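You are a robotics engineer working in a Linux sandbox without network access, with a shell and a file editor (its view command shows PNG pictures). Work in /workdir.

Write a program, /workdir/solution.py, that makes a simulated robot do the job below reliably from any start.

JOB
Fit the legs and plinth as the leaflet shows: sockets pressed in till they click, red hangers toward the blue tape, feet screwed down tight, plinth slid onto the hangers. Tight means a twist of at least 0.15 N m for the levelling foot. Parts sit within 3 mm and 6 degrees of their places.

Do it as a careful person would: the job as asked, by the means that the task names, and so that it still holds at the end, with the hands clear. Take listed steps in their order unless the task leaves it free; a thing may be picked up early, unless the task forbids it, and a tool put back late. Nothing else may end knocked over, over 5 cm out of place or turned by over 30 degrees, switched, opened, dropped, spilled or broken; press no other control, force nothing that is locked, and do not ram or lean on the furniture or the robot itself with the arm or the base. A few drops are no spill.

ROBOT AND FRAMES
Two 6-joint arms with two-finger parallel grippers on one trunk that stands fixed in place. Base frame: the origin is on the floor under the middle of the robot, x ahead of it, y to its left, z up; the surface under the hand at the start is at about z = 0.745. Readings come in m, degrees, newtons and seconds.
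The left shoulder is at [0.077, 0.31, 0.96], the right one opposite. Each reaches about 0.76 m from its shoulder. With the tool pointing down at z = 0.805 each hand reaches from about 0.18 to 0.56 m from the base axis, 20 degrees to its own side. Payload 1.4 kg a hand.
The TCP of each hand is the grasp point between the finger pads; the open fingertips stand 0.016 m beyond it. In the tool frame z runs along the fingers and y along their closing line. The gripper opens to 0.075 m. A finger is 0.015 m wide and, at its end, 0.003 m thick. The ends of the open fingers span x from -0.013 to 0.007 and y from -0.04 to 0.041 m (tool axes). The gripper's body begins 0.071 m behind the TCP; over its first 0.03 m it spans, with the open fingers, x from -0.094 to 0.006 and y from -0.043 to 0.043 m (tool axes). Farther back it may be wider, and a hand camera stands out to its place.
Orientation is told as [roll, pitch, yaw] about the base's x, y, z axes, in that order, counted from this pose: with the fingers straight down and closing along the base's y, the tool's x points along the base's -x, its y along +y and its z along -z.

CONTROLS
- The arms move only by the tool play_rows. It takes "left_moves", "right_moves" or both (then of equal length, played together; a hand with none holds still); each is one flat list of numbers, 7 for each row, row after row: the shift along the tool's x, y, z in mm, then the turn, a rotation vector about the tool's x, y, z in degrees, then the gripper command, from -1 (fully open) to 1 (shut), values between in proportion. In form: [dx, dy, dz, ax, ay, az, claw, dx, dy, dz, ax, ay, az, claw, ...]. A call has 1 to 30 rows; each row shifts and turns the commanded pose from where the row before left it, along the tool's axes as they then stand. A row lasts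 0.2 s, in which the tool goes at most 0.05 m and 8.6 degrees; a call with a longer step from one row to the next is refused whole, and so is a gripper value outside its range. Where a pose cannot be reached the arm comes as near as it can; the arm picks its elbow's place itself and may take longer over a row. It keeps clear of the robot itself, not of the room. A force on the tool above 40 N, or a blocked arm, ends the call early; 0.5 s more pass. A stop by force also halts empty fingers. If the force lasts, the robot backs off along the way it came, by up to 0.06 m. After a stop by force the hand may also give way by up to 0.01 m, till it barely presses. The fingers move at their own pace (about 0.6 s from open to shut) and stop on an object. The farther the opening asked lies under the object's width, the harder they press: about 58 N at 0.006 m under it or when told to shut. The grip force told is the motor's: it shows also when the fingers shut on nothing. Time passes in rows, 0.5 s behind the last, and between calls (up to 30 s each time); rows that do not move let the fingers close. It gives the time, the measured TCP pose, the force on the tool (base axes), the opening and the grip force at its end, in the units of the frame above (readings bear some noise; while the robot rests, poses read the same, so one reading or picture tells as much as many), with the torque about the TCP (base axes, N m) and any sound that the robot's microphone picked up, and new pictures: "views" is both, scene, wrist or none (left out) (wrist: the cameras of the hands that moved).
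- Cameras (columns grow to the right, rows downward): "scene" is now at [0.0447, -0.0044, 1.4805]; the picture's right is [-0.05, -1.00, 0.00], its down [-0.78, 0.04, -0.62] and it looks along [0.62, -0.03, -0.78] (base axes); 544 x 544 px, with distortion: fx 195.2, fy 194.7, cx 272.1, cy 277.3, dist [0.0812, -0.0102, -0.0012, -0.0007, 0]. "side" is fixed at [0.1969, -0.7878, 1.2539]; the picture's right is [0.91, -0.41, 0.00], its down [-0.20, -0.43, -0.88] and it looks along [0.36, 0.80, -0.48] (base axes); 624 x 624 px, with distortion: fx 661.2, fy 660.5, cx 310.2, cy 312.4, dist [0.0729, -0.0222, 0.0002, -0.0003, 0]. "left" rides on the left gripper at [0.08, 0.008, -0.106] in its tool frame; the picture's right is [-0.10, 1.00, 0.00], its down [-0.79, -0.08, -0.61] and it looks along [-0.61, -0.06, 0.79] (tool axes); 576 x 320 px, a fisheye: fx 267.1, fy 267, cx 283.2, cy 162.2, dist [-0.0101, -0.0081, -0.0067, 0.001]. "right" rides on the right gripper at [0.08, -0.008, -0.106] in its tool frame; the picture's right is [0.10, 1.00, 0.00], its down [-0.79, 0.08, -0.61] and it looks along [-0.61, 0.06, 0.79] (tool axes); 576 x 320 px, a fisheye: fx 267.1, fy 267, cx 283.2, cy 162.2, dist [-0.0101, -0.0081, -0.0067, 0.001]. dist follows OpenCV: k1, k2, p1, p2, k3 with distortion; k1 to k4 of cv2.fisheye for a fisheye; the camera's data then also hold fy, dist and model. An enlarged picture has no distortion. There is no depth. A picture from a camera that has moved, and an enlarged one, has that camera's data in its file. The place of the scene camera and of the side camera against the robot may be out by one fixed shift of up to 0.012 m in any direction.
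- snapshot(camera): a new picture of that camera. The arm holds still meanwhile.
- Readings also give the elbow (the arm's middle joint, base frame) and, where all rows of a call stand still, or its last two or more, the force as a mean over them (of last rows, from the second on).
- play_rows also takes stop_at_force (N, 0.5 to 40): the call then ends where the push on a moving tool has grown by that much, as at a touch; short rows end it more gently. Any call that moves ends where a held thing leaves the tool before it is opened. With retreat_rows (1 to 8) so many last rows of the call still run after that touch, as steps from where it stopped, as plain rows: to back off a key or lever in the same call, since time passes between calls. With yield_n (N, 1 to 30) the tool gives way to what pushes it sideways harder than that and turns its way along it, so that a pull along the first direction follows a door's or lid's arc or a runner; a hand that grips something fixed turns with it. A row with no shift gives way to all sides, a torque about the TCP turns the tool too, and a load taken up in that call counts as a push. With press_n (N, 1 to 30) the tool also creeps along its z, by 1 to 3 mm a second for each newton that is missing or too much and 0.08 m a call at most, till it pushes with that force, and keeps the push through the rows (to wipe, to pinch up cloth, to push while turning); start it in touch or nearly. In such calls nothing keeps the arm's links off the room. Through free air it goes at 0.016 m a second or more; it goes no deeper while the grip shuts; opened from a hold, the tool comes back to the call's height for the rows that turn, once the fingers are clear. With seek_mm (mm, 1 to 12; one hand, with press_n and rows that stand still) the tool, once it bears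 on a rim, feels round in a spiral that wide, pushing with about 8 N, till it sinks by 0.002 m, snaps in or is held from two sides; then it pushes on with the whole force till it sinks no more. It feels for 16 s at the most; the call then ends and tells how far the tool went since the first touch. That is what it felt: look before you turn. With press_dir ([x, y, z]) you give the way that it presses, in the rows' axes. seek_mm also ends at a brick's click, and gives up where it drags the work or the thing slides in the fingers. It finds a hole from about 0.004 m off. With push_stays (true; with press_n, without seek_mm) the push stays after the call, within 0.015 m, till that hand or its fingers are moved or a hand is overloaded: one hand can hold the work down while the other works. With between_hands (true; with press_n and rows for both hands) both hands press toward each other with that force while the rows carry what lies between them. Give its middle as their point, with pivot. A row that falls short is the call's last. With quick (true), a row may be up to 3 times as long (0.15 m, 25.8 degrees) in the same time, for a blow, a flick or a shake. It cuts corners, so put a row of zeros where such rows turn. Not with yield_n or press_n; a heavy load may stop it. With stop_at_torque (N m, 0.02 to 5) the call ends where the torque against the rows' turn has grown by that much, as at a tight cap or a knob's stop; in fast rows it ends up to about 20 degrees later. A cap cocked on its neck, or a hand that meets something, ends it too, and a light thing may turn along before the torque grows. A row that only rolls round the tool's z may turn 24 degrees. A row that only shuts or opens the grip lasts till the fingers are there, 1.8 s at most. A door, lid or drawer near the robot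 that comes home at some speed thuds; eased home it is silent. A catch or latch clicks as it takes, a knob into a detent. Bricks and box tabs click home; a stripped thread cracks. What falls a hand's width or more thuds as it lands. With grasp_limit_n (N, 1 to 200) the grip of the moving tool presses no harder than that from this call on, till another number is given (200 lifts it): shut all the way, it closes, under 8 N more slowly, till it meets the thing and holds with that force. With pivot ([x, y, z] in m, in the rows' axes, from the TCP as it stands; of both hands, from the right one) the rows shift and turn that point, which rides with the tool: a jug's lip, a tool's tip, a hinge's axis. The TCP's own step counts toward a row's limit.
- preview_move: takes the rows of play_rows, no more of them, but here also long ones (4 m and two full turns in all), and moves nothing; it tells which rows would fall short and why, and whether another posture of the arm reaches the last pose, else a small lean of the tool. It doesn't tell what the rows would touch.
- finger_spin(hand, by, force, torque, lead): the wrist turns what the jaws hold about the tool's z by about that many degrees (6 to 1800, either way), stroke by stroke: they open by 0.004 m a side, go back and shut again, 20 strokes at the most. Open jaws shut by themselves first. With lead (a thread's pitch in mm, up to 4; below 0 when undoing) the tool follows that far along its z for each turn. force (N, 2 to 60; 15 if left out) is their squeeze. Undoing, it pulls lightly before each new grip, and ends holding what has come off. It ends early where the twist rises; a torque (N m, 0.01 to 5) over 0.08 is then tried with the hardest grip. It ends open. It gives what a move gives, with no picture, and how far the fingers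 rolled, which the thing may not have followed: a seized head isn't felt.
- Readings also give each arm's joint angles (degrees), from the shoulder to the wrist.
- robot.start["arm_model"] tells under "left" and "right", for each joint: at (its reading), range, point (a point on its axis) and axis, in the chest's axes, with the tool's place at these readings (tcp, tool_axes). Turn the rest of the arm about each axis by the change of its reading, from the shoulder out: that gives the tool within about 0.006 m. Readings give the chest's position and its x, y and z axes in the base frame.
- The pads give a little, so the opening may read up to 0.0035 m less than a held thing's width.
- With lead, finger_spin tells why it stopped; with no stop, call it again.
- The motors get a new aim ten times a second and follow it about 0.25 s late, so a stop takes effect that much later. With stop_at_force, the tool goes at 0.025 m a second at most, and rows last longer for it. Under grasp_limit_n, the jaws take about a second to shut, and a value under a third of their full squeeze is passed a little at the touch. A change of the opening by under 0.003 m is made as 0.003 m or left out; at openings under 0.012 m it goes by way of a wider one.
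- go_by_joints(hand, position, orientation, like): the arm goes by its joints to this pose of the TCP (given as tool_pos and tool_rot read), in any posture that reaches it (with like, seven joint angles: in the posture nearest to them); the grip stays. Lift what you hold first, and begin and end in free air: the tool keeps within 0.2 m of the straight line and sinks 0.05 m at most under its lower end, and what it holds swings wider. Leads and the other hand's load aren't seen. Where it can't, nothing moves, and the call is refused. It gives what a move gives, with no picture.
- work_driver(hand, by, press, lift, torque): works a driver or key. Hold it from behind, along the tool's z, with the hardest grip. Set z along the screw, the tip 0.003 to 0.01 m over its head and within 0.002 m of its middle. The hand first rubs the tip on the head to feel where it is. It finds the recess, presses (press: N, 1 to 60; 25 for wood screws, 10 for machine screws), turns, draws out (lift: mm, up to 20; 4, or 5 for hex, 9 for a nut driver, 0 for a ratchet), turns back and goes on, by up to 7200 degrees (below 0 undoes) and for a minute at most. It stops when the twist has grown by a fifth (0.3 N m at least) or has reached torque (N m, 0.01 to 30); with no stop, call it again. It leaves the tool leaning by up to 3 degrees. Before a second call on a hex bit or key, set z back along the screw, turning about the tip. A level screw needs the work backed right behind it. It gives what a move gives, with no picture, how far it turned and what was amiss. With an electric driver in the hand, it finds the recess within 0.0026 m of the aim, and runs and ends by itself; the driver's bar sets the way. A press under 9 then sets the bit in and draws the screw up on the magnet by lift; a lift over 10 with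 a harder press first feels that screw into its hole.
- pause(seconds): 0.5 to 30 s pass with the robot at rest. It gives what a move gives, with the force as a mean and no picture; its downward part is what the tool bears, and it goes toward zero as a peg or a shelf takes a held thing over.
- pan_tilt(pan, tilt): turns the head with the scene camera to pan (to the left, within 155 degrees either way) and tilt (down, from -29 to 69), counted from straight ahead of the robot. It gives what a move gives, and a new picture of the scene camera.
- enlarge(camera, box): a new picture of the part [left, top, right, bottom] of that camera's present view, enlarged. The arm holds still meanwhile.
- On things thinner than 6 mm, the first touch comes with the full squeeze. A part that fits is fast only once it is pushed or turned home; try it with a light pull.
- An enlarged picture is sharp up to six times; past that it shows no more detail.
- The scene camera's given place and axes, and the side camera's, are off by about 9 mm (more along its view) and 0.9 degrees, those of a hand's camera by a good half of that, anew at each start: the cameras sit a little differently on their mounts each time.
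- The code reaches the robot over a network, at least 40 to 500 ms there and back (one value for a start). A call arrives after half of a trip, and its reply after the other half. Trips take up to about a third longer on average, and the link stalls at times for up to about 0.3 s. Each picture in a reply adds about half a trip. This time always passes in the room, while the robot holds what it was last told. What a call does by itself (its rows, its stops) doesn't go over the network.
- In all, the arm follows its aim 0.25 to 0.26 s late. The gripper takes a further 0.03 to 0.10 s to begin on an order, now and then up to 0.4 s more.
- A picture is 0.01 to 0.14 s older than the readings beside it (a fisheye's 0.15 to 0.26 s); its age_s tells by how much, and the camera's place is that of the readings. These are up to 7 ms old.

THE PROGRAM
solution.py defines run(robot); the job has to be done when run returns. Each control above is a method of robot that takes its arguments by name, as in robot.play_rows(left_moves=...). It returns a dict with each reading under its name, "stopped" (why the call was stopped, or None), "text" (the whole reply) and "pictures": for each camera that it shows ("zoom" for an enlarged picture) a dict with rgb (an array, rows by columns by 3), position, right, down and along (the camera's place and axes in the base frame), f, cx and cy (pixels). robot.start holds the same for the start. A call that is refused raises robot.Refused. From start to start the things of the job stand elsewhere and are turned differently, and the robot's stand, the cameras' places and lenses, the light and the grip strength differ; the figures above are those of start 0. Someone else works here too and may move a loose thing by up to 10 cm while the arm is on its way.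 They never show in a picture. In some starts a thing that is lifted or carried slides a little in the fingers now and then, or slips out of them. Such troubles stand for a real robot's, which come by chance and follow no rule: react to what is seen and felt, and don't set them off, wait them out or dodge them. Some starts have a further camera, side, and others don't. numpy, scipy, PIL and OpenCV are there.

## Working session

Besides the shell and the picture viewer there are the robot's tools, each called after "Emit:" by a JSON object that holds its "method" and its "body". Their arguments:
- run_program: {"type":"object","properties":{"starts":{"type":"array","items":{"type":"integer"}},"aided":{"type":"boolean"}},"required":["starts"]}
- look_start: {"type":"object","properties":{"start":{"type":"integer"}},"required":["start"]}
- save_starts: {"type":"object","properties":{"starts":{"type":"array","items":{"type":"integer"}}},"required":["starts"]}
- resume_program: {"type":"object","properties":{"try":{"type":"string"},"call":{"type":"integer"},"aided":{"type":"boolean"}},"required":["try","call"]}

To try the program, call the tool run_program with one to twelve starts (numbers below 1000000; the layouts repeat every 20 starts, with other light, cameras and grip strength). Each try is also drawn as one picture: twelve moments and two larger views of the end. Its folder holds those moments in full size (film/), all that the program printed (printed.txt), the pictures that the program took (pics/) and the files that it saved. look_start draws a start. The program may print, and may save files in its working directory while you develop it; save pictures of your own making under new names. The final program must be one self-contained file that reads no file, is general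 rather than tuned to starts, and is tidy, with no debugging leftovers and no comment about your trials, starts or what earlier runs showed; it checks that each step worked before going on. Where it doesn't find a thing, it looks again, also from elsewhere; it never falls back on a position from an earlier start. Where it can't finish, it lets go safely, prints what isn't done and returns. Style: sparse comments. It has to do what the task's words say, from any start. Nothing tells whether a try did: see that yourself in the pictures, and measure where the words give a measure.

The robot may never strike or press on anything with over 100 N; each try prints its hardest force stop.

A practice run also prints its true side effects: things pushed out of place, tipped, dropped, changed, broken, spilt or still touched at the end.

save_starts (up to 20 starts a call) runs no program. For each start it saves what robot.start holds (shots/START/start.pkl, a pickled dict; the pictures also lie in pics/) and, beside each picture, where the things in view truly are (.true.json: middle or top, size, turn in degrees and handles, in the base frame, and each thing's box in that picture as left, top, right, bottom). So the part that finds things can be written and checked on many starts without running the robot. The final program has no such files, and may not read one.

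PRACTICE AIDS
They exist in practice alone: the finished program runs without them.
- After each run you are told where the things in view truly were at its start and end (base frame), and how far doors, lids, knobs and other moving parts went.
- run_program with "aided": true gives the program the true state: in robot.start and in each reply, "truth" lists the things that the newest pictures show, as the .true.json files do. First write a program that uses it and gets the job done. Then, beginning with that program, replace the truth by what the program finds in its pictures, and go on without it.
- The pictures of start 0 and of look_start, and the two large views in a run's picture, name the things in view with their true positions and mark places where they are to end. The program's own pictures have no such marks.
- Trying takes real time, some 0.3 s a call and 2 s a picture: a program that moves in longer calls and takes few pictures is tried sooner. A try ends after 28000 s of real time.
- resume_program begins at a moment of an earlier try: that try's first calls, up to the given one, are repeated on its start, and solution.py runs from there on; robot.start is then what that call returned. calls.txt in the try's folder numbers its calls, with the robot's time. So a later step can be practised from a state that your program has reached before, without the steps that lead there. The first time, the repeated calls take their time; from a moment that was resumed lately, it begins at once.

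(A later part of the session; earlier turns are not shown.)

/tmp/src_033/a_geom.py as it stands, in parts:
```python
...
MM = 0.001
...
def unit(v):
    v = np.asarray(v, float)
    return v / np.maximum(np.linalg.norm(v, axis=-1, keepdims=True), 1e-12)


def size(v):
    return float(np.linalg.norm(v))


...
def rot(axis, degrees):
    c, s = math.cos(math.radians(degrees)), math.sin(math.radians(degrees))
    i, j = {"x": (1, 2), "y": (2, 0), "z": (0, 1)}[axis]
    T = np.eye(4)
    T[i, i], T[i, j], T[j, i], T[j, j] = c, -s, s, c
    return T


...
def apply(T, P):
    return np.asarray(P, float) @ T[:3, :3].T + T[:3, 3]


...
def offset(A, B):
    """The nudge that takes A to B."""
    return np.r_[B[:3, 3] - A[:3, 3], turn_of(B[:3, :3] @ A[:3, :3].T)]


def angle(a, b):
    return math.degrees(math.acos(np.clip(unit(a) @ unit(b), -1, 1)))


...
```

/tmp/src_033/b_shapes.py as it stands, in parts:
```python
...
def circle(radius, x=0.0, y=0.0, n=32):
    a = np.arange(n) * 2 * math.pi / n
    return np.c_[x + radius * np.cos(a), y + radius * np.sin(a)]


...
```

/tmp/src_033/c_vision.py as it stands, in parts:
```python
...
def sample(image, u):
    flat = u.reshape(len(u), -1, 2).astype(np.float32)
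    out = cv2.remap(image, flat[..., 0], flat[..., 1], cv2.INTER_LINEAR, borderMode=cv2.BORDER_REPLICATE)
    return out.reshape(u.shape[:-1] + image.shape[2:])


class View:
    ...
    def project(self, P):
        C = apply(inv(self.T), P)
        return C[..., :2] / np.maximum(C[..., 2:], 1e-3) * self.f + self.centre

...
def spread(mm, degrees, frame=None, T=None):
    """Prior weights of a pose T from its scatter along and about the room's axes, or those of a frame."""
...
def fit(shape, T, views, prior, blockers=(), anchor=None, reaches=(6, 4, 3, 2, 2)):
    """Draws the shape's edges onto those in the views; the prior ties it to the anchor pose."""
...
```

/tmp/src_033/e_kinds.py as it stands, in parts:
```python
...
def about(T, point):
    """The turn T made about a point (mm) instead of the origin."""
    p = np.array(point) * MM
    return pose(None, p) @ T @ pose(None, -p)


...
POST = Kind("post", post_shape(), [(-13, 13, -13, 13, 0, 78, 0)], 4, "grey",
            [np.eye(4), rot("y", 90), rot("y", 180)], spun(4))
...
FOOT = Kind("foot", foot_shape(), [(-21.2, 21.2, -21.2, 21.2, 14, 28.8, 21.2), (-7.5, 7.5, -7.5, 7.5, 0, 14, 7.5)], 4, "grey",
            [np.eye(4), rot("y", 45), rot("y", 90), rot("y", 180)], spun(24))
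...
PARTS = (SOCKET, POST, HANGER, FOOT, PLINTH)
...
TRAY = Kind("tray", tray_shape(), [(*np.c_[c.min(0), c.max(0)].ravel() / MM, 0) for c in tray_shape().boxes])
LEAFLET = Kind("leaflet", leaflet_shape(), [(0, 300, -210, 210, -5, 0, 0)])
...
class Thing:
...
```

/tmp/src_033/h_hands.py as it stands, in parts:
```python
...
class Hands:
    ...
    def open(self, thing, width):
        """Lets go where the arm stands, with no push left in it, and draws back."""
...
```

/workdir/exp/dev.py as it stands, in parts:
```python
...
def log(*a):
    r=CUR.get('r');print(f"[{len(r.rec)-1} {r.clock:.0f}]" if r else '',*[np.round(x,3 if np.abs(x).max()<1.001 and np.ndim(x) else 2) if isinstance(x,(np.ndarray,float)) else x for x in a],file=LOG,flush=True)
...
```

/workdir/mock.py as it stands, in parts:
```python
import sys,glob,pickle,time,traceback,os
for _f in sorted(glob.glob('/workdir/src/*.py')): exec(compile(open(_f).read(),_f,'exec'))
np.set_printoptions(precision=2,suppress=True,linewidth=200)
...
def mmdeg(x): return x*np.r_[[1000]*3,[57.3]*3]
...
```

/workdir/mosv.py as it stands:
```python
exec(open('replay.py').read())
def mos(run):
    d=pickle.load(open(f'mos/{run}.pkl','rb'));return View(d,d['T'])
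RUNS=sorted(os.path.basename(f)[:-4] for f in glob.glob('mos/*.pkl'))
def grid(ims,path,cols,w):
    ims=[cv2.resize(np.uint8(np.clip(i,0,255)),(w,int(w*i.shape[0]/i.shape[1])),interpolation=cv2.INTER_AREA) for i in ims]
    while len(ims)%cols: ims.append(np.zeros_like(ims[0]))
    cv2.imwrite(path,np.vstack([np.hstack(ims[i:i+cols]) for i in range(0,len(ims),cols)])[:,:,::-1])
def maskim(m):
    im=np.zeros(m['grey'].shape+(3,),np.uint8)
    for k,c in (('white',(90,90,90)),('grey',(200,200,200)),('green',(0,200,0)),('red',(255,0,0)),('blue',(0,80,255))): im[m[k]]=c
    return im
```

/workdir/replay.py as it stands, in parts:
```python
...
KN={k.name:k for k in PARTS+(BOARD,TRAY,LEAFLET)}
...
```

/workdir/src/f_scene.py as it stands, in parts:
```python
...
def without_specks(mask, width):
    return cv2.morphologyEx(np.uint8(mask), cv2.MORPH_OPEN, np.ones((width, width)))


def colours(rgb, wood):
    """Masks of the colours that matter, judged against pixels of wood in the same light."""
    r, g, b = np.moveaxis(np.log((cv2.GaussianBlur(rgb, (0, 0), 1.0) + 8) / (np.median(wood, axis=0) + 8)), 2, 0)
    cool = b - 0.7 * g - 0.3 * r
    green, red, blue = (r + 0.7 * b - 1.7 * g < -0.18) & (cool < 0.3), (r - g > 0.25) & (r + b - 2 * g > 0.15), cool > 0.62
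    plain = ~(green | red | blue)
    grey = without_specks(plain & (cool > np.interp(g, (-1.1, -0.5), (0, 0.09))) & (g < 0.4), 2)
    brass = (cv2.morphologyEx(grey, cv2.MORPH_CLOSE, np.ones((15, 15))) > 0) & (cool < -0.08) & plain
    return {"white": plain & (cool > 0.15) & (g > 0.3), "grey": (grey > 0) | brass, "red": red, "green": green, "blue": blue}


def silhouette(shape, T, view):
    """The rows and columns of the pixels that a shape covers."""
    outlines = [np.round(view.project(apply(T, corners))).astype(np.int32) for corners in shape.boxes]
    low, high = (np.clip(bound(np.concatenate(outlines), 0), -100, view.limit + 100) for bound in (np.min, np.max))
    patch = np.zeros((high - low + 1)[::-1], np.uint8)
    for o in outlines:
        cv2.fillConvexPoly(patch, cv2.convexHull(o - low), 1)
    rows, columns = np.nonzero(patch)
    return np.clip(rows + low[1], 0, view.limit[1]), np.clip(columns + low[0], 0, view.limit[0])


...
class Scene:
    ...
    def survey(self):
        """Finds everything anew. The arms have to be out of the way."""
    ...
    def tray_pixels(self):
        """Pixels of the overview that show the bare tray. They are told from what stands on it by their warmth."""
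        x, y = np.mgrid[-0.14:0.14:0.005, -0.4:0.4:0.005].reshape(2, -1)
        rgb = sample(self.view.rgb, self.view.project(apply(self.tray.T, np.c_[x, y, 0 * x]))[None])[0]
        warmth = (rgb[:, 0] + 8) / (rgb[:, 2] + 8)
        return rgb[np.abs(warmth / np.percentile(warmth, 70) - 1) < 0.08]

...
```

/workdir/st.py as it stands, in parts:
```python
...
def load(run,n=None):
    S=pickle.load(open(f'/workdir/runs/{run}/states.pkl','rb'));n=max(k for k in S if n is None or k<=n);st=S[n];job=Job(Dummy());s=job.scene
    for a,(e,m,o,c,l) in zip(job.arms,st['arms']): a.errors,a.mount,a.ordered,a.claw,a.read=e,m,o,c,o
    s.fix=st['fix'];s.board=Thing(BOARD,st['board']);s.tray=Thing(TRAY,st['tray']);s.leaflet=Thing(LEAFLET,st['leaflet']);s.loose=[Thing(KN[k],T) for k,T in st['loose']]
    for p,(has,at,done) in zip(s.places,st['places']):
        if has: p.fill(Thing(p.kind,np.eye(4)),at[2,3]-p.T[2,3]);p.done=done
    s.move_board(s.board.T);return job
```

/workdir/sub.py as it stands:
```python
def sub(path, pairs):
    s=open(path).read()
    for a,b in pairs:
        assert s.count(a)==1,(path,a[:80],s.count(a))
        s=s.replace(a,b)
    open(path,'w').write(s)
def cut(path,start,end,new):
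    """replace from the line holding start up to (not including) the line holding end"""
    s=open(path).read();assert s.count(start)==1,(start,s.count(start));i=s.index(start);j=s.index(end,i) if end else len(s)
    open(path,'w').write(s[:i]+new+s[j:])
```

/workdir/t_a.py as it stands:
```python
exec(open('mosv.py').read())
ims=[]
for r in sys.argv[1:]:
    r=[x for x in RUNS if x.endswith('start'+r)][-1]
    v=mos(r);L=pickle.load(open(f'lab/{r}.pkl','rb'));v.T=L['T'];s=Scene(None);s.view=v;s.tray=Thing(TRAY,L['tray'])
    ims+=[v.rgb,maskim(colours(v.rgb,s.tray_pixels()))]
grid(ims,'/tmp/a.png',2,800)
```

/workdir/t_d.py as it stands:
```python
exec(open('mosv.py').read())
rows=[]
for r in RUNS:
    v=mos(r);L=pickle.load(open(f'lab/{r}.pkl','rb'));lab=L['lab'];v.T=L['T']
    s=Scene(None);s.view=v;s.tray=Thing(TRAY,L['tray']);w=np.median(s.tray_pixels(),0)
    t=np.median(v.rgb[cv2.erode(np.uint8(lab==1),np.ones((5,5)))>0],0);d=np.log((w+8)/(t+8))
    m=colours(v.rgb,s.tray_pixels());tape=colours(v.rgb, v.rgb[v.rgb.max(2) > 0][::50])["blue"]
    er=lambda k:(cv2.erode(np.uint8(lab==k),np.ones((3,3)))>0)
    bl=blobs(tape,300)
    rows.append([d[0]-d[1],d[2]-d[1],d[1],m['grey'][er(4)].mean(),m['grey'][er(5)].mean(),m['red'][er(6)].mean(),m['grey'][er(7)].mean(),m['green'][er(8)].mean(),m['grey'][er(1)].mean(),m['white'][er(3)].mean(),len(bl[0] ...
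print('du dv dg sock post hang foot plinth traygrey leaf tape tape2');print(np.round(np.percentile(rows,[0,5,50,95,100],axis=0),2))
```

View /tmp/a.png

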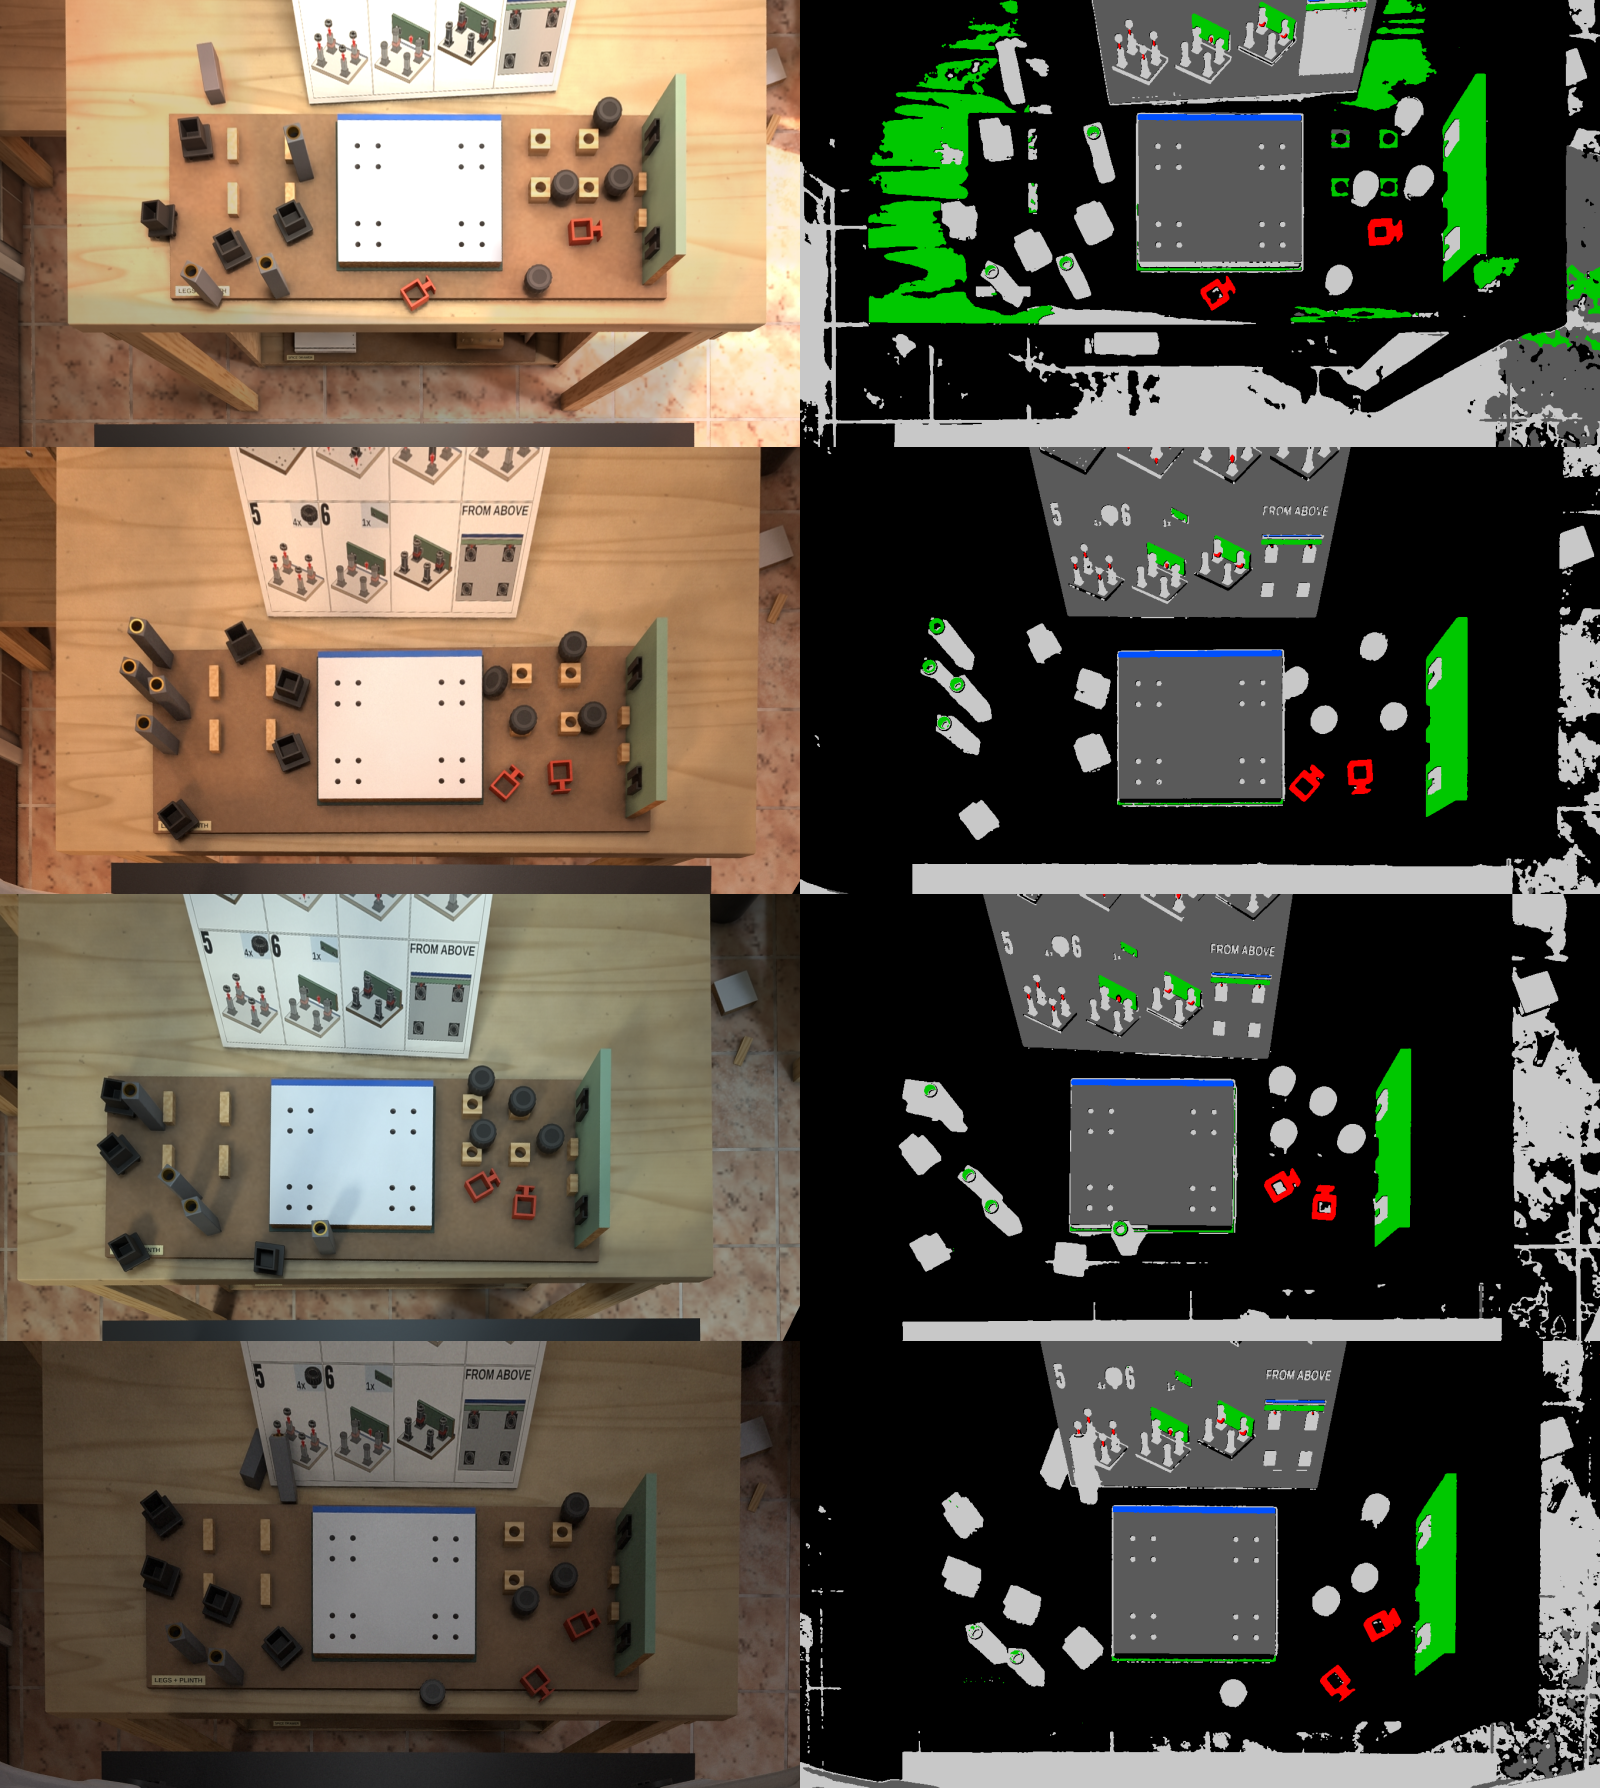

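```bash
cd /workdir; cat > /tmp/ed.py <<'EOF'
import sys;sys.path.insert(0,'/workdir')
from sub import *
cut('src/f_scene.py','def colours(rgb, wood):','def silhouette(','''def colours(rgb, wood):
    """Masks of the colours that matter, judged against pixels of wood in the same light."""
    rgb = cv2.GaussianBlur(rgb, (0, 0), 1.0)
    r, g, b = np.moveaxis(np.log((rgb + 8) / (np.median(wood, axis=0) + 8)), 2, 0)
    cool, glare = b - 0.7 * g - 0.3 * r, rgb.max(2) > 215
    green = (g - r > 0.21 + 0.55 * np.maximum(0, b - g)) & (cool > -0.05) & ~glare
    red, blue = (r - g > 0.25) & (r + b - 2 * g > 0.15), cool > 0.62
    plain = ~(green | red | blue)
    grey = without_specks(plain & (cool > np.interp(g, (-1.2, -0.7), (0, 0.1))) & (g < 0.4) & ~glare, 2)
    brass = (cv2.morphologyEx(grey, cv2.MORPH_CLOSE, np.ones((15, 15))) > 0) & (cool < -0.08) & plain
    return {"white": plain & (cool > 0.15) & (g > 0.3), "grey": (grey > 0) | brass, "red": red, "green": green, "blue": blue}


''')
EOF
python3 /tmp/ed.py; python3 t_d.py; python3 t_a.py 301 1020 1006 1063
```

```text
du dv dg sock post hang foot plinth traygrey leaf tape tape2
[[-0.   -0.02 -0.01  0.91  0.76  0.91  0.89  0.6   0.    0.75  2.46  0.  ]
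 [-0.   -0.   -0.    0.93  0.86  0.94  0.92  0.82  0.    0.78  2.53  0.  ]
 [-0.    0.    0.    0.94  0.91  0.99  0.94  0.84  0.01  0.83  2.81  0.32]
 [ 0.    0.    0.01  0.97  0.95  1.    0.96  0.98  0.01  0.85  2.93  0.42]
 [ 0.    0.    0.02  0.98  0.96  1.    0.98  0.98  0.01  0.87  3.04  0.47]]
```

View /tmp/a.png

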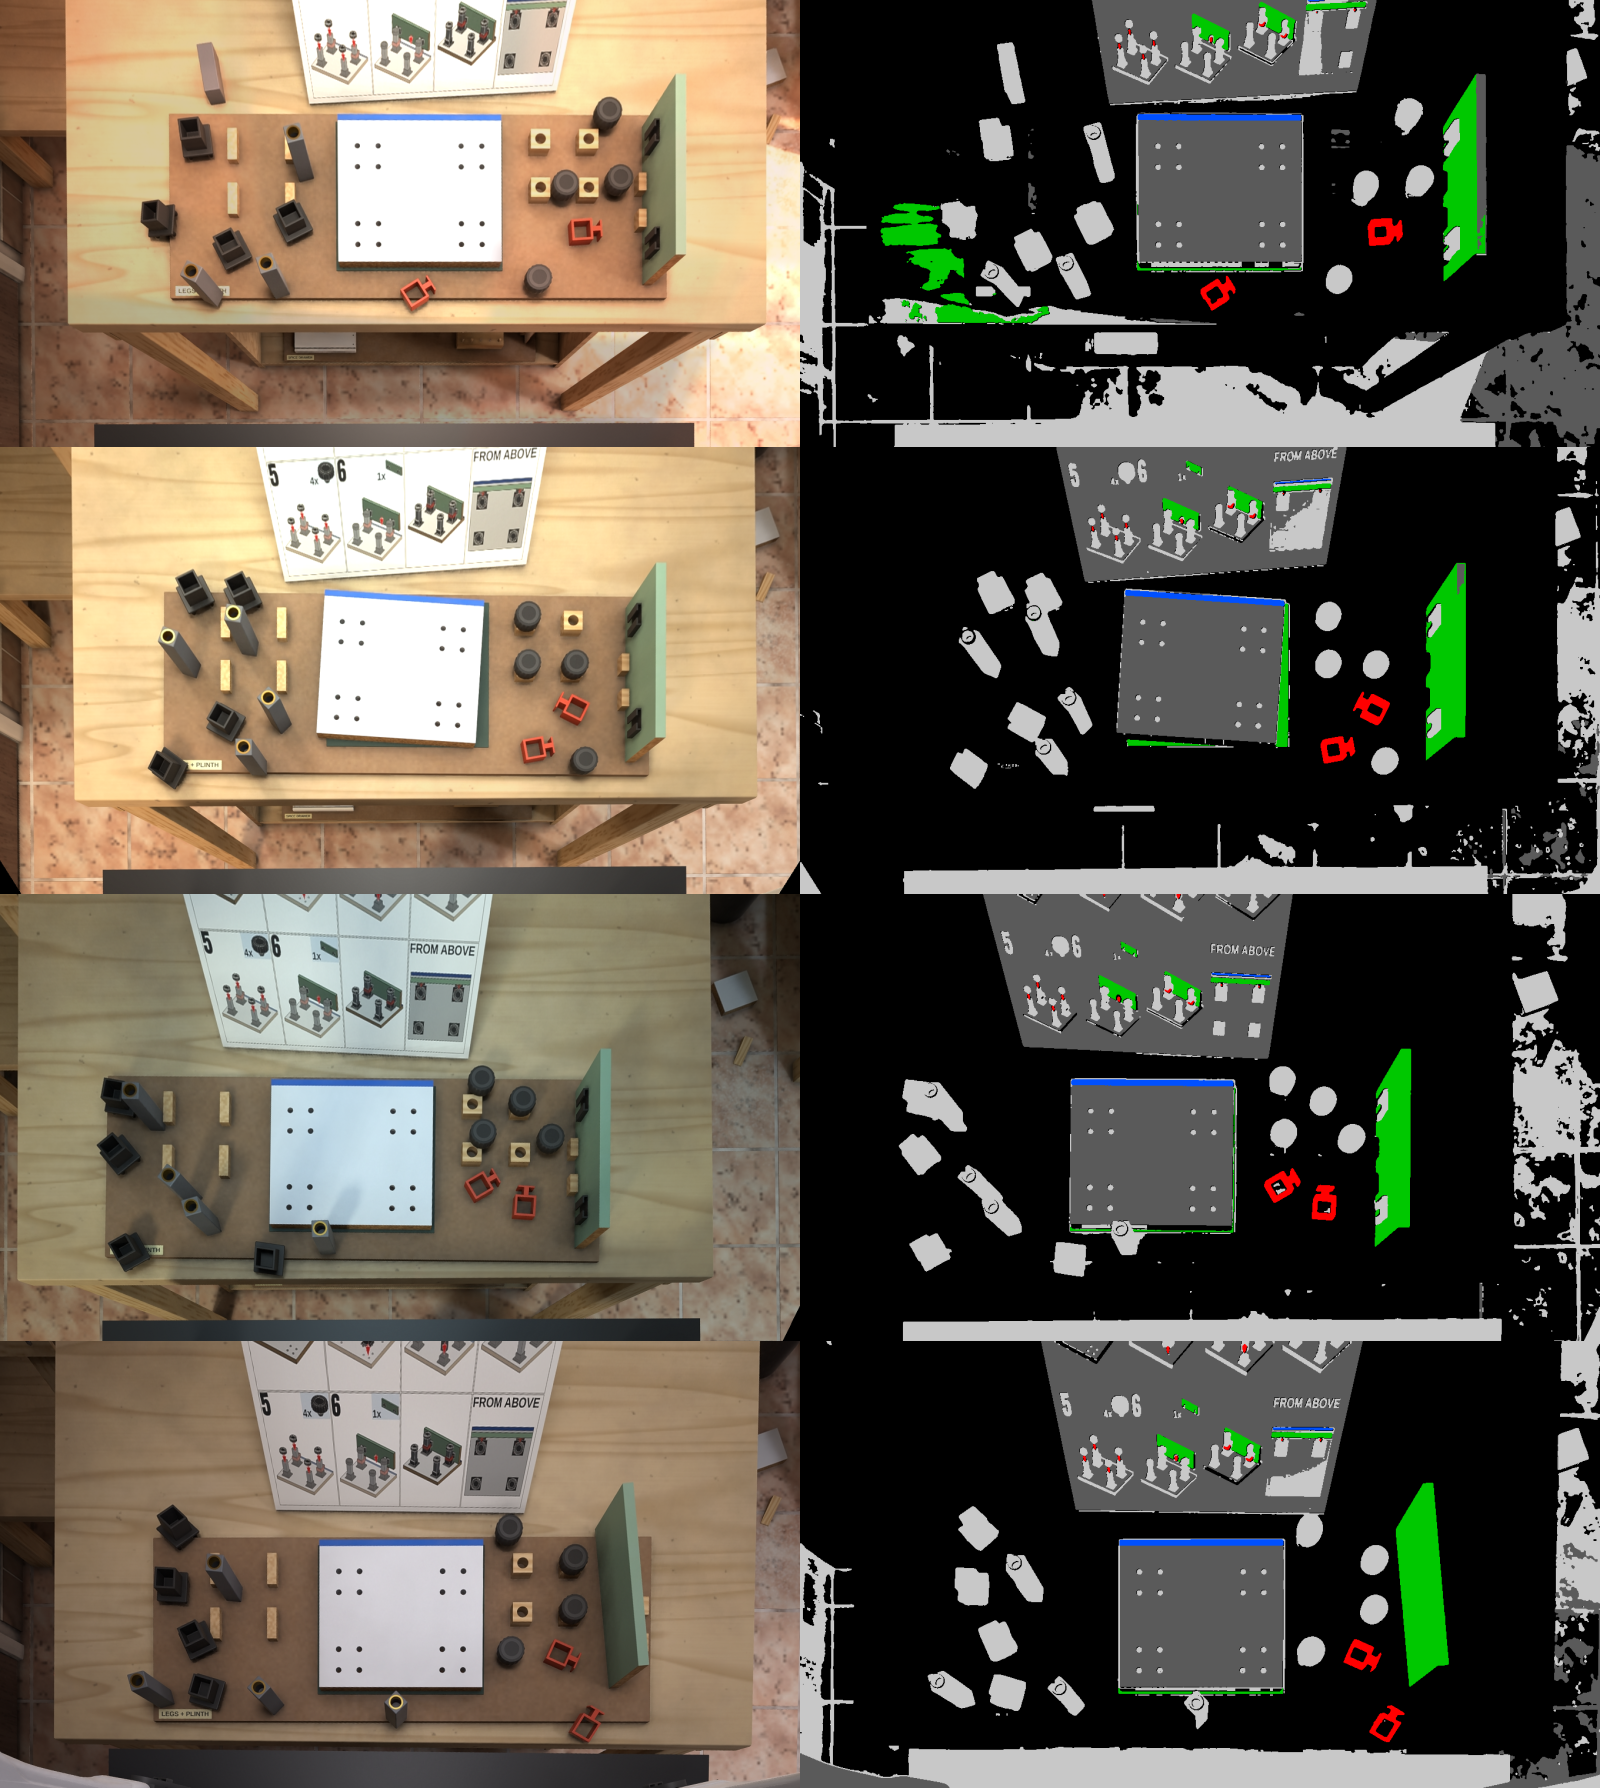

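```bash
cd /workdir; cat > /tmp/t.py <<'EOF'
exec(open('mosv.py').read())
v=mos('027_start301');k=1360/800
for n,(x,y) in dict(top=(681,150),top2=(680,230),face=(662,200),table=(110,230),table2=(130,150),table3=(570,60),t4=(690,270),tray=(560,270),tray2=(260,170),post=(210,70)).items(): print(n,cv2.blur(v.rgb,(5,5))[int(y*k),int(x*k)].round())
v=mos('033_start1020')
for n,(x,y) in dict(top=(661,130),face=(645,200),table=(110,230),tray=(560,300)).items(): print(n,cv2.blur(v.rgb,(5,5))[int(y*k),int(x*k)].round())
EOF
python3 /tmp/t.py
```

```text
top [217. 219. 181.]
top2 [211. 215. 176.]
face [128. 126.  92.]
table [205. 195. 145.]
table2 [218. 201. 153.]
table3 [254. 232. 173.]
t4 [231. 212. 157.]
tray [216. 151. 108.]
tray2 [189. 142. 102.]
post [169. 142. 132.]
top [184. 218. 179.]
face [124. 136. 102.]
table [237. 200. 143.]
tray [164. 127.  94.]
```

```bash
cd /workdir; cat > /tmp/ed.py <<'EOF'
import sys;sys.path.insert(0,'/workdir')
from sub import *
sub('src/f_scene.py',[('''    cool, glare = b - 0.7 * g - 0.3 * r, rgb.max(2) > 215
''','''    cool, glare = b - 0.7 * g - 0.3 * r, rgb[..., 0] > np.maximum(195, 1.03 * rgb[..., 1])
''')])
EOF
python3 /tmp/ed.py; cat > t70.py <<'EOF'
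exec(open('mosv.py').read())
def check(r):
    v=mos(r);L=pickle.load(open(f'lab/{r}.pkl','rb'));s=Scene(None);s.overview=lambda:v;t0=time.time();s.survey()
    out=[];errs=[];merits=[]
    for k,T in L['things']:
        k=KN[k]
        if k is LEAFLET:
            d=mmdeg(offset(T,s.leaflet.T))
            if size(d[:3])>8 or size(d[3:])>2.5: out.append(f'leaflet {np.round(d)}')
        if k not in PARTS: continue
        c=[(size(x.middle-apply(T,k.shape.middle))/MM,x) for x in s.loose if x.kind is k];e,x=min(c,key=lambda a:a[0]) if c else (999,None)
        a=min(size(mmdeg(offset(T@S,x.T))[3:]) for S in k.same) if x else 0
        if k is FOOT and x: a=angle(T[:3,2],x.T[:3,2])
        errs.append(e);merits.append(x.info[2] if x else 0)
        if e>6 or a>8 or x.info[2]<.68: out.append(f"{k.name} e{e:.0f} a{a:.0f} {(x.info[0],np.round(x.info[1:],2)) if x else ''}")
    print(r,f'{time.time()-t0:.0f}s med {np.median(errs):.1f} min {min(merits):.2f} mean {np.mean(merits):.2f}',*out,sep=' | ',flush=True)
    return s
if __name__=='__main__':
    for r in RUNS[int(sys.argv[1])::2]: check(r)
EOF
(python3 t70.py 0 >/tmp/o1 2>&1 & python3 t70.py 1 > /tmp/o2 2>&1; wait); cat /tmp/o1 /tmp/o2 | sort | sed 's/array//g' | cut -c1-250
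```

```text
020_start106 | 26s med 0.3 min 0.68 mean 0.84 | socket e4 a17 ('any way', ([0.82, 0.78]))
020_start111 | 14s med 0.3 min 0.69 mean 0.87 | post e11 a180 ('any way', ([0.77, 0.69])) | post e4 a177 ('any way', ([0.91, 0.81]))
020_start112 | 7s med 0.5 min 0.81 mean 0.89
020_start116 | 30s med 0.3 min 0.73 mean 0.84 | hanger e1 a10 ('as usual', ([0.92, 0.86]))
020_start119 | 16s med 0.3 min 0.75 mean 0.86 | socket e3 a62 ('any way', ([0.82, 0.75]))
020_start120 | 7s med 0.2 min 0.79 mean 0.87 | post e0 a180 ('as usual', ([0.96, 0.79])) | post e0 a180 ('as usual', ([0.95, 0.86]))
020_start121 | 14s med 0.4 min 0.70 mean 0.85
020_start123 | 11s med 0.2 min 0.76 mean 0.87 | post e0 a180 ('as usual', ([0.89, 0.79]))
020_start127 | 11s med 0.3 min 0.79 mean 0.88 | socket e5 a8 ('as usual', ([0.93, 0.89]))
020_start128 | 23s med 0.2 min 0.71 mean 0.84
021_start127 | 11s med 0.4 min 0.72 mean 0.87 | socket e6 a8 ('as usual', ([0.88, 0.83])) | post e37 a34 ('any way', ([0.82, 0.72]))
021_start141 | 9s med 0.6 min 0.77 mean 0.86 | post e12 a3 ('lying', ([0.98, 0.93]))
021_start143 | 16s med 0.3 min 0.73 mean 0.86
021_start144 | 13s med 1.3 min 0.69 mean 0.85
021_start145 | 13s med 0.4 min 0.78 mean 0.87
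021_start147 | 10s med 0.5 min 0.79 mean 0.88 | socket e6 a9 ('as usual', ([0.87, 0.83]))
021_start149 | 17s med 0.9 min 0.70 mean 0.85 | hanger e3 a14 ('as usual', ([0.91, 0.85])) | socket e4 a14 ('as usual', ([0.84, 0.79]))
021_start152 | 6s med 0.3 min 0.78 mean 0.88
021_start161 | 13s med 0.4 min 0.74 mean 0.88
021_start181 | 9s med 3.0 min 0.78 mean 0.87
023_start127 | 9s med 0.3 min 0.79 mean 0.87 | socket e5 a8 ('as usual', ([0.93, 0.89]))
023_start141 | 14s med 0.4 min 0.75 mean 0.86
023_start143 | 8s med 0.3 min 0.75 mean 0.86
023_start144 | 26s med 1.2 min 0.67 mean 0.83 | socket e1 a0 ('any way', ([0.77, 0.67]))
023_start147 | 9s med 0.6 min 0.79 mean 0.88 | socket e5 a8 ('as usual', ([0.94, 0.9 ]))
023_start149 | 14s med 0.2 min 0.68 mean 0.85 | socket e1 a2 ('any way', ([0.75, 0.68])) | socket e5 a177 ('lying', ([0.81, 0.77]))
023_start152 | 6s med 0.3 min 0.79 mean 0.88
023_start181 | 9s med 3.0 min 0.78 mean 0.87
024_start201 | 14s med 0.4 min 0.74 mean 0.88
024_start202 | 17s med 0.4 min 0.75 mean 0.86
024_start204 | 21s med 0.3 min 0.71 mean 0.84
024_start205 | 16s med 1.0 min 0.76 mean 0.88 | hanger e2 a10 ('as usual', ([0.98, 0.96])) | socket e3 a8 ('as usual', ([0.9 , 0.85])) | foot e4 a28 ('as usual', ([0.86, 0.82]))
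024_start207 | 14s med 0.4 min 0.75 mean 0.85 | hanger e5 a10 ('as usual', ([0.94, 0.87])) | socket e4 a15 ('as usual', ([0.8 , 0.76]))
024_start209 | 13s med 0.5 min 0.73 mean 0.87
024_start214 | 26s med 0.4 min 0.73 mean 0.85
024_start215 | 7s med 0.5 min 0.77 mean 0.86 | socket e6 a8 ('as usual', ([0.87, 0.83]))
024_start217 | 14s med 0.6 min 0.69 mean 0.87
024_start218 | 12s med 0.3 min 0.79 mean 0.86 | socket e3 a8 ('as usual', ([0.88, 0.79]))
025_start203 | 22s med 0.4 min 0.73 mean 0.84
025_start208 | 29s med 0.2 min 0.66 mean 0.83 | socket e1 a3 ('any way', ([0.72, 0.66]))
025_start210 | 15s med 0.5 min 0.72 mean 0.85
025_start211 | 13s med 0.3 min 0.70 mean 0.86 | post e12 a139 ('any way', ([0.82, 0.7 ]))
025_start212 | 6s med 0.2 min 0.81 mean 0.89
025_start213 | 12s med 0.3 min 0.71 mean 0.86
025_start216 | 15s med 0.2 min 0.75 mean 0.85
025_start219 | 26s med 0.3 min 0.69 mean 0.84 | socket e3 a67 ('any way', ([0.77, 0.69]))
025_start227 | 19s med 0.6 min 0.75 mean 0.87
025_start247 | 18s med 0.5 min 0.69 mean 0.87 | hanger e3 a14 ('as usual', ([0.9 , 0.82])) | socket e5 a8 ('any way', ([0.91, 0.87]))
027_start300 | 7s med 0.4 min 0.76 mean 0.86
027_start301 | 34s med 0.3 min 0.73 mean 0.81 | post e15 a3 ('lying', ([0.94, 0.86]))
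027_start304 | 11s med 1.5 min 0.72 mean 0.86
027_start305 | 14s med 0.5 min 0.77 mean 0.85 | hanger e2 a11 ('as usual', ([0.92, 0.88]))
027_start306 | 20s med 0.2 min 0.65 mean 0.84 | socket e6 a20 ('as usual', ([0.92, 0.89])) | socket e3 a2 ('any way', ([0.72, 0.65]))
027_start307 | 16s med 0.4 min 0.73 mean 0.88 | socket e5 a8 ('as usual', ([0.92, 0.87]))
027_start309 | 20s med 0.6 min 0.66 mean 0.86 | hanger e4 a10 ('as usual', ([0.9 , 0.84])) | socket e0 a2 ('any way', ([0.74, 0.66])) | socket e3 a15 ('as usual', ([0.81, 0.77]))
027_start312 | 8s med 0.3 min 0.82 mean 0.87
027_start314 | 11s med 0.3 min 0.77 mean 0.88
027_start315 | 25s med 0.3 min 0.73 mean 0.84
033_start1006 | 28s med 0.4 min 0.65 mean 0.84 | socket e7 a20 ('lying', ([0.96, 0.92])) | socket e1 a2 ('any way', ([0.72, 0.65]))
033_start1010 | 7s med 0.5 min 0.79 mean 0.88
033_start1012 | 7s med 0.3 min 0.78 mean 0.87
033_start1020 | 8s med 0.3 min 0.77 mean 0.86
033_start1024 | 13s med 1.4 min 0.75 mean 0.87
033_start1054 | 13s med 0.3 min 0.76 mean 0.86
033_start1063 | 24s med 0.2 min 0.74 mean 0.86
033_start1065 | 13s med 0.4 min 0.80 mean 0.89 | foot e4 a27 ('as usual', ([0.85, 0.83]))
033_start1068 | 23s med 0.2 min 0.72 mean 0.85 | socket e12 a5 ('any way', ([0.79, 0.72])) | socket e11 a1 ('any way', ([0.82, 0.74]))
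033_start1071 | 12s med 0.3 min 0.74 mean 0.85 | post e2 a18 ('any way', ([0.84, 0.74])) | post e11 a31 ('as usual', ([0.85, 0.77]))
033_start1074 | 24s med 0.2 min 0.74 mean 0.87 | foot e1 a11 ('lying', ([0.95, 0.9 ]))
033_start1079 | 20s med 0.3 min 0.67 mean 0.83 | socket e4 a11 ('as usual', ([0.91, 0.85])) | post e0 a2 ('any way', ([0.97, 0.67])) | socket e12 a67 ('any way', ([0.84, 0.75]))
```

```bash
cd /workdir; cat > /tmp/t.py <<'EOF'
exec(open('mosv.py').read())
rows=[]
for r in RUNS:
    v=mos(r);L=pickle.load(open(f'lab/{r}.pkl','rb'));v.T=L['T'];s=Scene(None);s.view=v;s.tray=Thing(TRAY,L['tray']);w=np.median(s.tray_pixels(),0)+8
    for k,T in L['things']:
        if k!='post': continue
        f=fit(POST.shape,T,[v],spread([5,5,1],3),(),reaches=(4,3,2))
        for flip,F in enumerate((f.T,f.T@about(rot('y',180),(0,0,39)))):
            P=apply(F,np.c_[circle(9.4, n=16), np.full(16, 78)]*MM)
            if unit(v.T[:3,3]-P.mean(0))@F[:3,2]>.2:
                ring=sample(v.rgb,v.project(P)[None])[0].T+8;body=v.rgb[silhouette(POST.shape,F,v)].T+8
                q=ring[0]/ring[2];b=body[0]/body[2];q2=ring[1]/ring[2];b2=body[1]/body[2]
                rows.append((r,flip,np.percentile(q,60),np.percentile(q,60)/np.percentile(b,35),np.percentile(q,75)/np.percentile(b,20),np.percentile(q2,60)/np.percentile(b2,35),np.percentile(q2,75)/np.percentile(b2,35),np.percentile(q,60)/(w[0]/w[2]),f.support))
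for flip in (0,1):
    a=np.array([x[2:] for x in rows if x[1]==flip]);print(flip,len(a));print(np.round(np.percentile(a,[0,2,5,25,50,75,95,100],axis=0),2))
for x in sorted([x for x in rows if x[1]==0],key=lambda x:x[3])[:12]: print(x[0],np.round(x[2:],2))
for x in sorted([x for x in rows if x[1]==1],key=lambda x:-x[3])[:8]: print('plain',x[0],np.round(x[2:],2))
EOF
python3 /tmp/t.py; grep -n "POST *=" -B12 -A3 src/e_kinds.py | head -60; grep -n "def post" -A12 src/b_shapes.py
```

```text
0 240
[[1.02 0.92 0.95 1.   1.01 0.64 0.67]
 [1.41 1.26 1.36 1.35 1.38 0.87 0.78]
 [1.55 1.43 1.48 1.44 1.46 0.95 0.83]
 [2.06 1.83 1.97 1.62 1.64 1.3  0.9 ]
 [2.22 1.95 2.09 1.67 1.7  1.36 0.93]
 [2.34 2.06 2.18 1.72 1.75 1.43 0.96]
 [2.5  2.19 2.38 1.8  1.85 1.52 0.98]
 [2.8  2.51 3.   1.96 2.19 1.8  1.  ]]
1 33
[[1.03 1.05 1.06 1.   1.01 0.67 0.7 ]
 [1.05 1.08 1.1  1.03 1.04 0.69 0.72]
 [1.06 1.1  1.12 1.04 1.06 0.7  0.73]
 [1.15 1.11 1.13 1.06 1.07 0.71 0.9 ]
 [1.17 1.15 1.17 1.07 1.09 0.73 0.94]
 [1.24 1.17 1.22 1.09 1.11 0.75 0.98]
 [1.42 1.31 1.39 1.18 1.23 0.83 0.99]
 [1.49 1.33 1.44 1.2  1.23 0.86 1.  ]]
020_start123 [1.02 0.92 0.95 1.   1.01 0.64 0.92]
020_start120 [1.27 1.16 1.25 1.23 1.26 0.79 0.96]
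020_start120 [1.31 1.17 1.28 1.25 1.28 0.82 0.96]
027_start306 [1.47 1.22 1.33 1.33 1.37 0.87 0.87]
033_start1020 [1.43 1.24 1.36 1.36 1.41 0.87 0.91]
023_start143 [1.51 1.27 1.38 1.37 1.39 0.98 0.93]
024_start218 [1.34 1.3  1.36 1.33 1.34 0.86 0.99]
033_start1020 [1.56 1.3  1.43 1.44 1.47 0.94 0.9 ]
024_start217 [1.46 1.32 1.48 1.38 1.42 0.92 0.93]
025_start219 [1.47 1.33 1.43 1.38 1.45 0.9  0.98]
027_start304 [1.44 1.33 1.45 1.36 1.4  0.87 0.92]
033_start1079 [1.91 1.37 1.47 1.43 1.45 0.97 0.95]
plain 033_start1071 [1.34 1.33 1.44 1.2  1.23 0.84 0.72]
plain 025_start211 [1.33 1.33 1.39 1.19 1.2  0.86 0.76]
plain 020_start111 [1.49 1.31 1.37 1.17 1.18 0.82 0.75]
plain 021_start181 [1.22 1.23 1.38 1.11 1.23 0.78 0.74]
plain 023_start181 [1.22 1.22 1.38 1.11 1.23 0.78 0.73]
plain 023_start149 [1.26 1.18 1.23 1.1  1.11 0.75 0.98]
plain 025_start216 [1.06 1.18 1.21 1.1  1.11 0.75 0.93]
plain 025_start227 [1.14 1.18 1.21 1.09 1.1  0.72 0.99]
28-        """All the different ways of lying as `rest` does, at yaw steps of about `step` degrees."""
29-        upright = abs(rest[2, 2]) > 0.99
30-        period = 360 / len(self.same) if upright and self.same[-1][2, 2] > 0 else 360
31-        return [rot("z", yaw) @ rest for yaw in np.arange(0, period, step)]
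32-
33-
34-def spun(n):
35-    return [rot("z", 360 * i / n) for i in range(n)]
36-
37-
38-SOCKET = Kind("socket", socket_shape(), [(-25, 25, -25, 25, -10, 3.9, 0), (-17.25, 17.25, -17.25, 17.25, 0, 25.8, 0)], 4, "grey",
39-              [np.eye(4), rot("y", 109.5), rot("y", 180)], spun(4))
40:POST = Kind("post", post_shape(), [(-13, 13, -13, 13, 0, 78, 0)], 4, "grey",
41-            [np.eye(4), rot("y", 90), rot("y", 180)], spun(4))
42-HANGER = Kind("hanger", hanger_shape(), [(-17.45, 17.45, -17.45, 17.45, 0, 16, 0), (-13.8, 13.8, 17, 32.8, 0, 16, 0)], 2, "red",
43-              [np.eye(4), rot("y", 90), rot("x", 90), rot("x", -90)], [np.eye(4), about(rot("y", 180), (0, 0, 8))])
92:def post_shape(ring=10.8, bore=8.25, bevel=1.7):
93-    s = Shape(2.5)
94-    s.block(square(26), 0, 78, bevel)
95-    s.outline(circle(ring, n=24), 78)
96-    s.outline(circle(bore, n=24), 78)
97-    return s.done()
98-
99-
100-def hanger_shape(outer=34.9, inner=26.6, neck=4.2, back=29.5, front=32.8, wing=13.8, high=16.0, bevel=1.1):
101-    s, o = Shape(2.5), outer / 2
102-    half = [(o, -o), (o, o), (neck, o), (neck, back), (wing, back), (wing, front)]
103-    s.prism(np.array(half + [(-x, y) for x, y in half[::-1]]), 0, high, bevel)
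104-    s.prism(square(inner)[::-1], 0, high, bevel)
```

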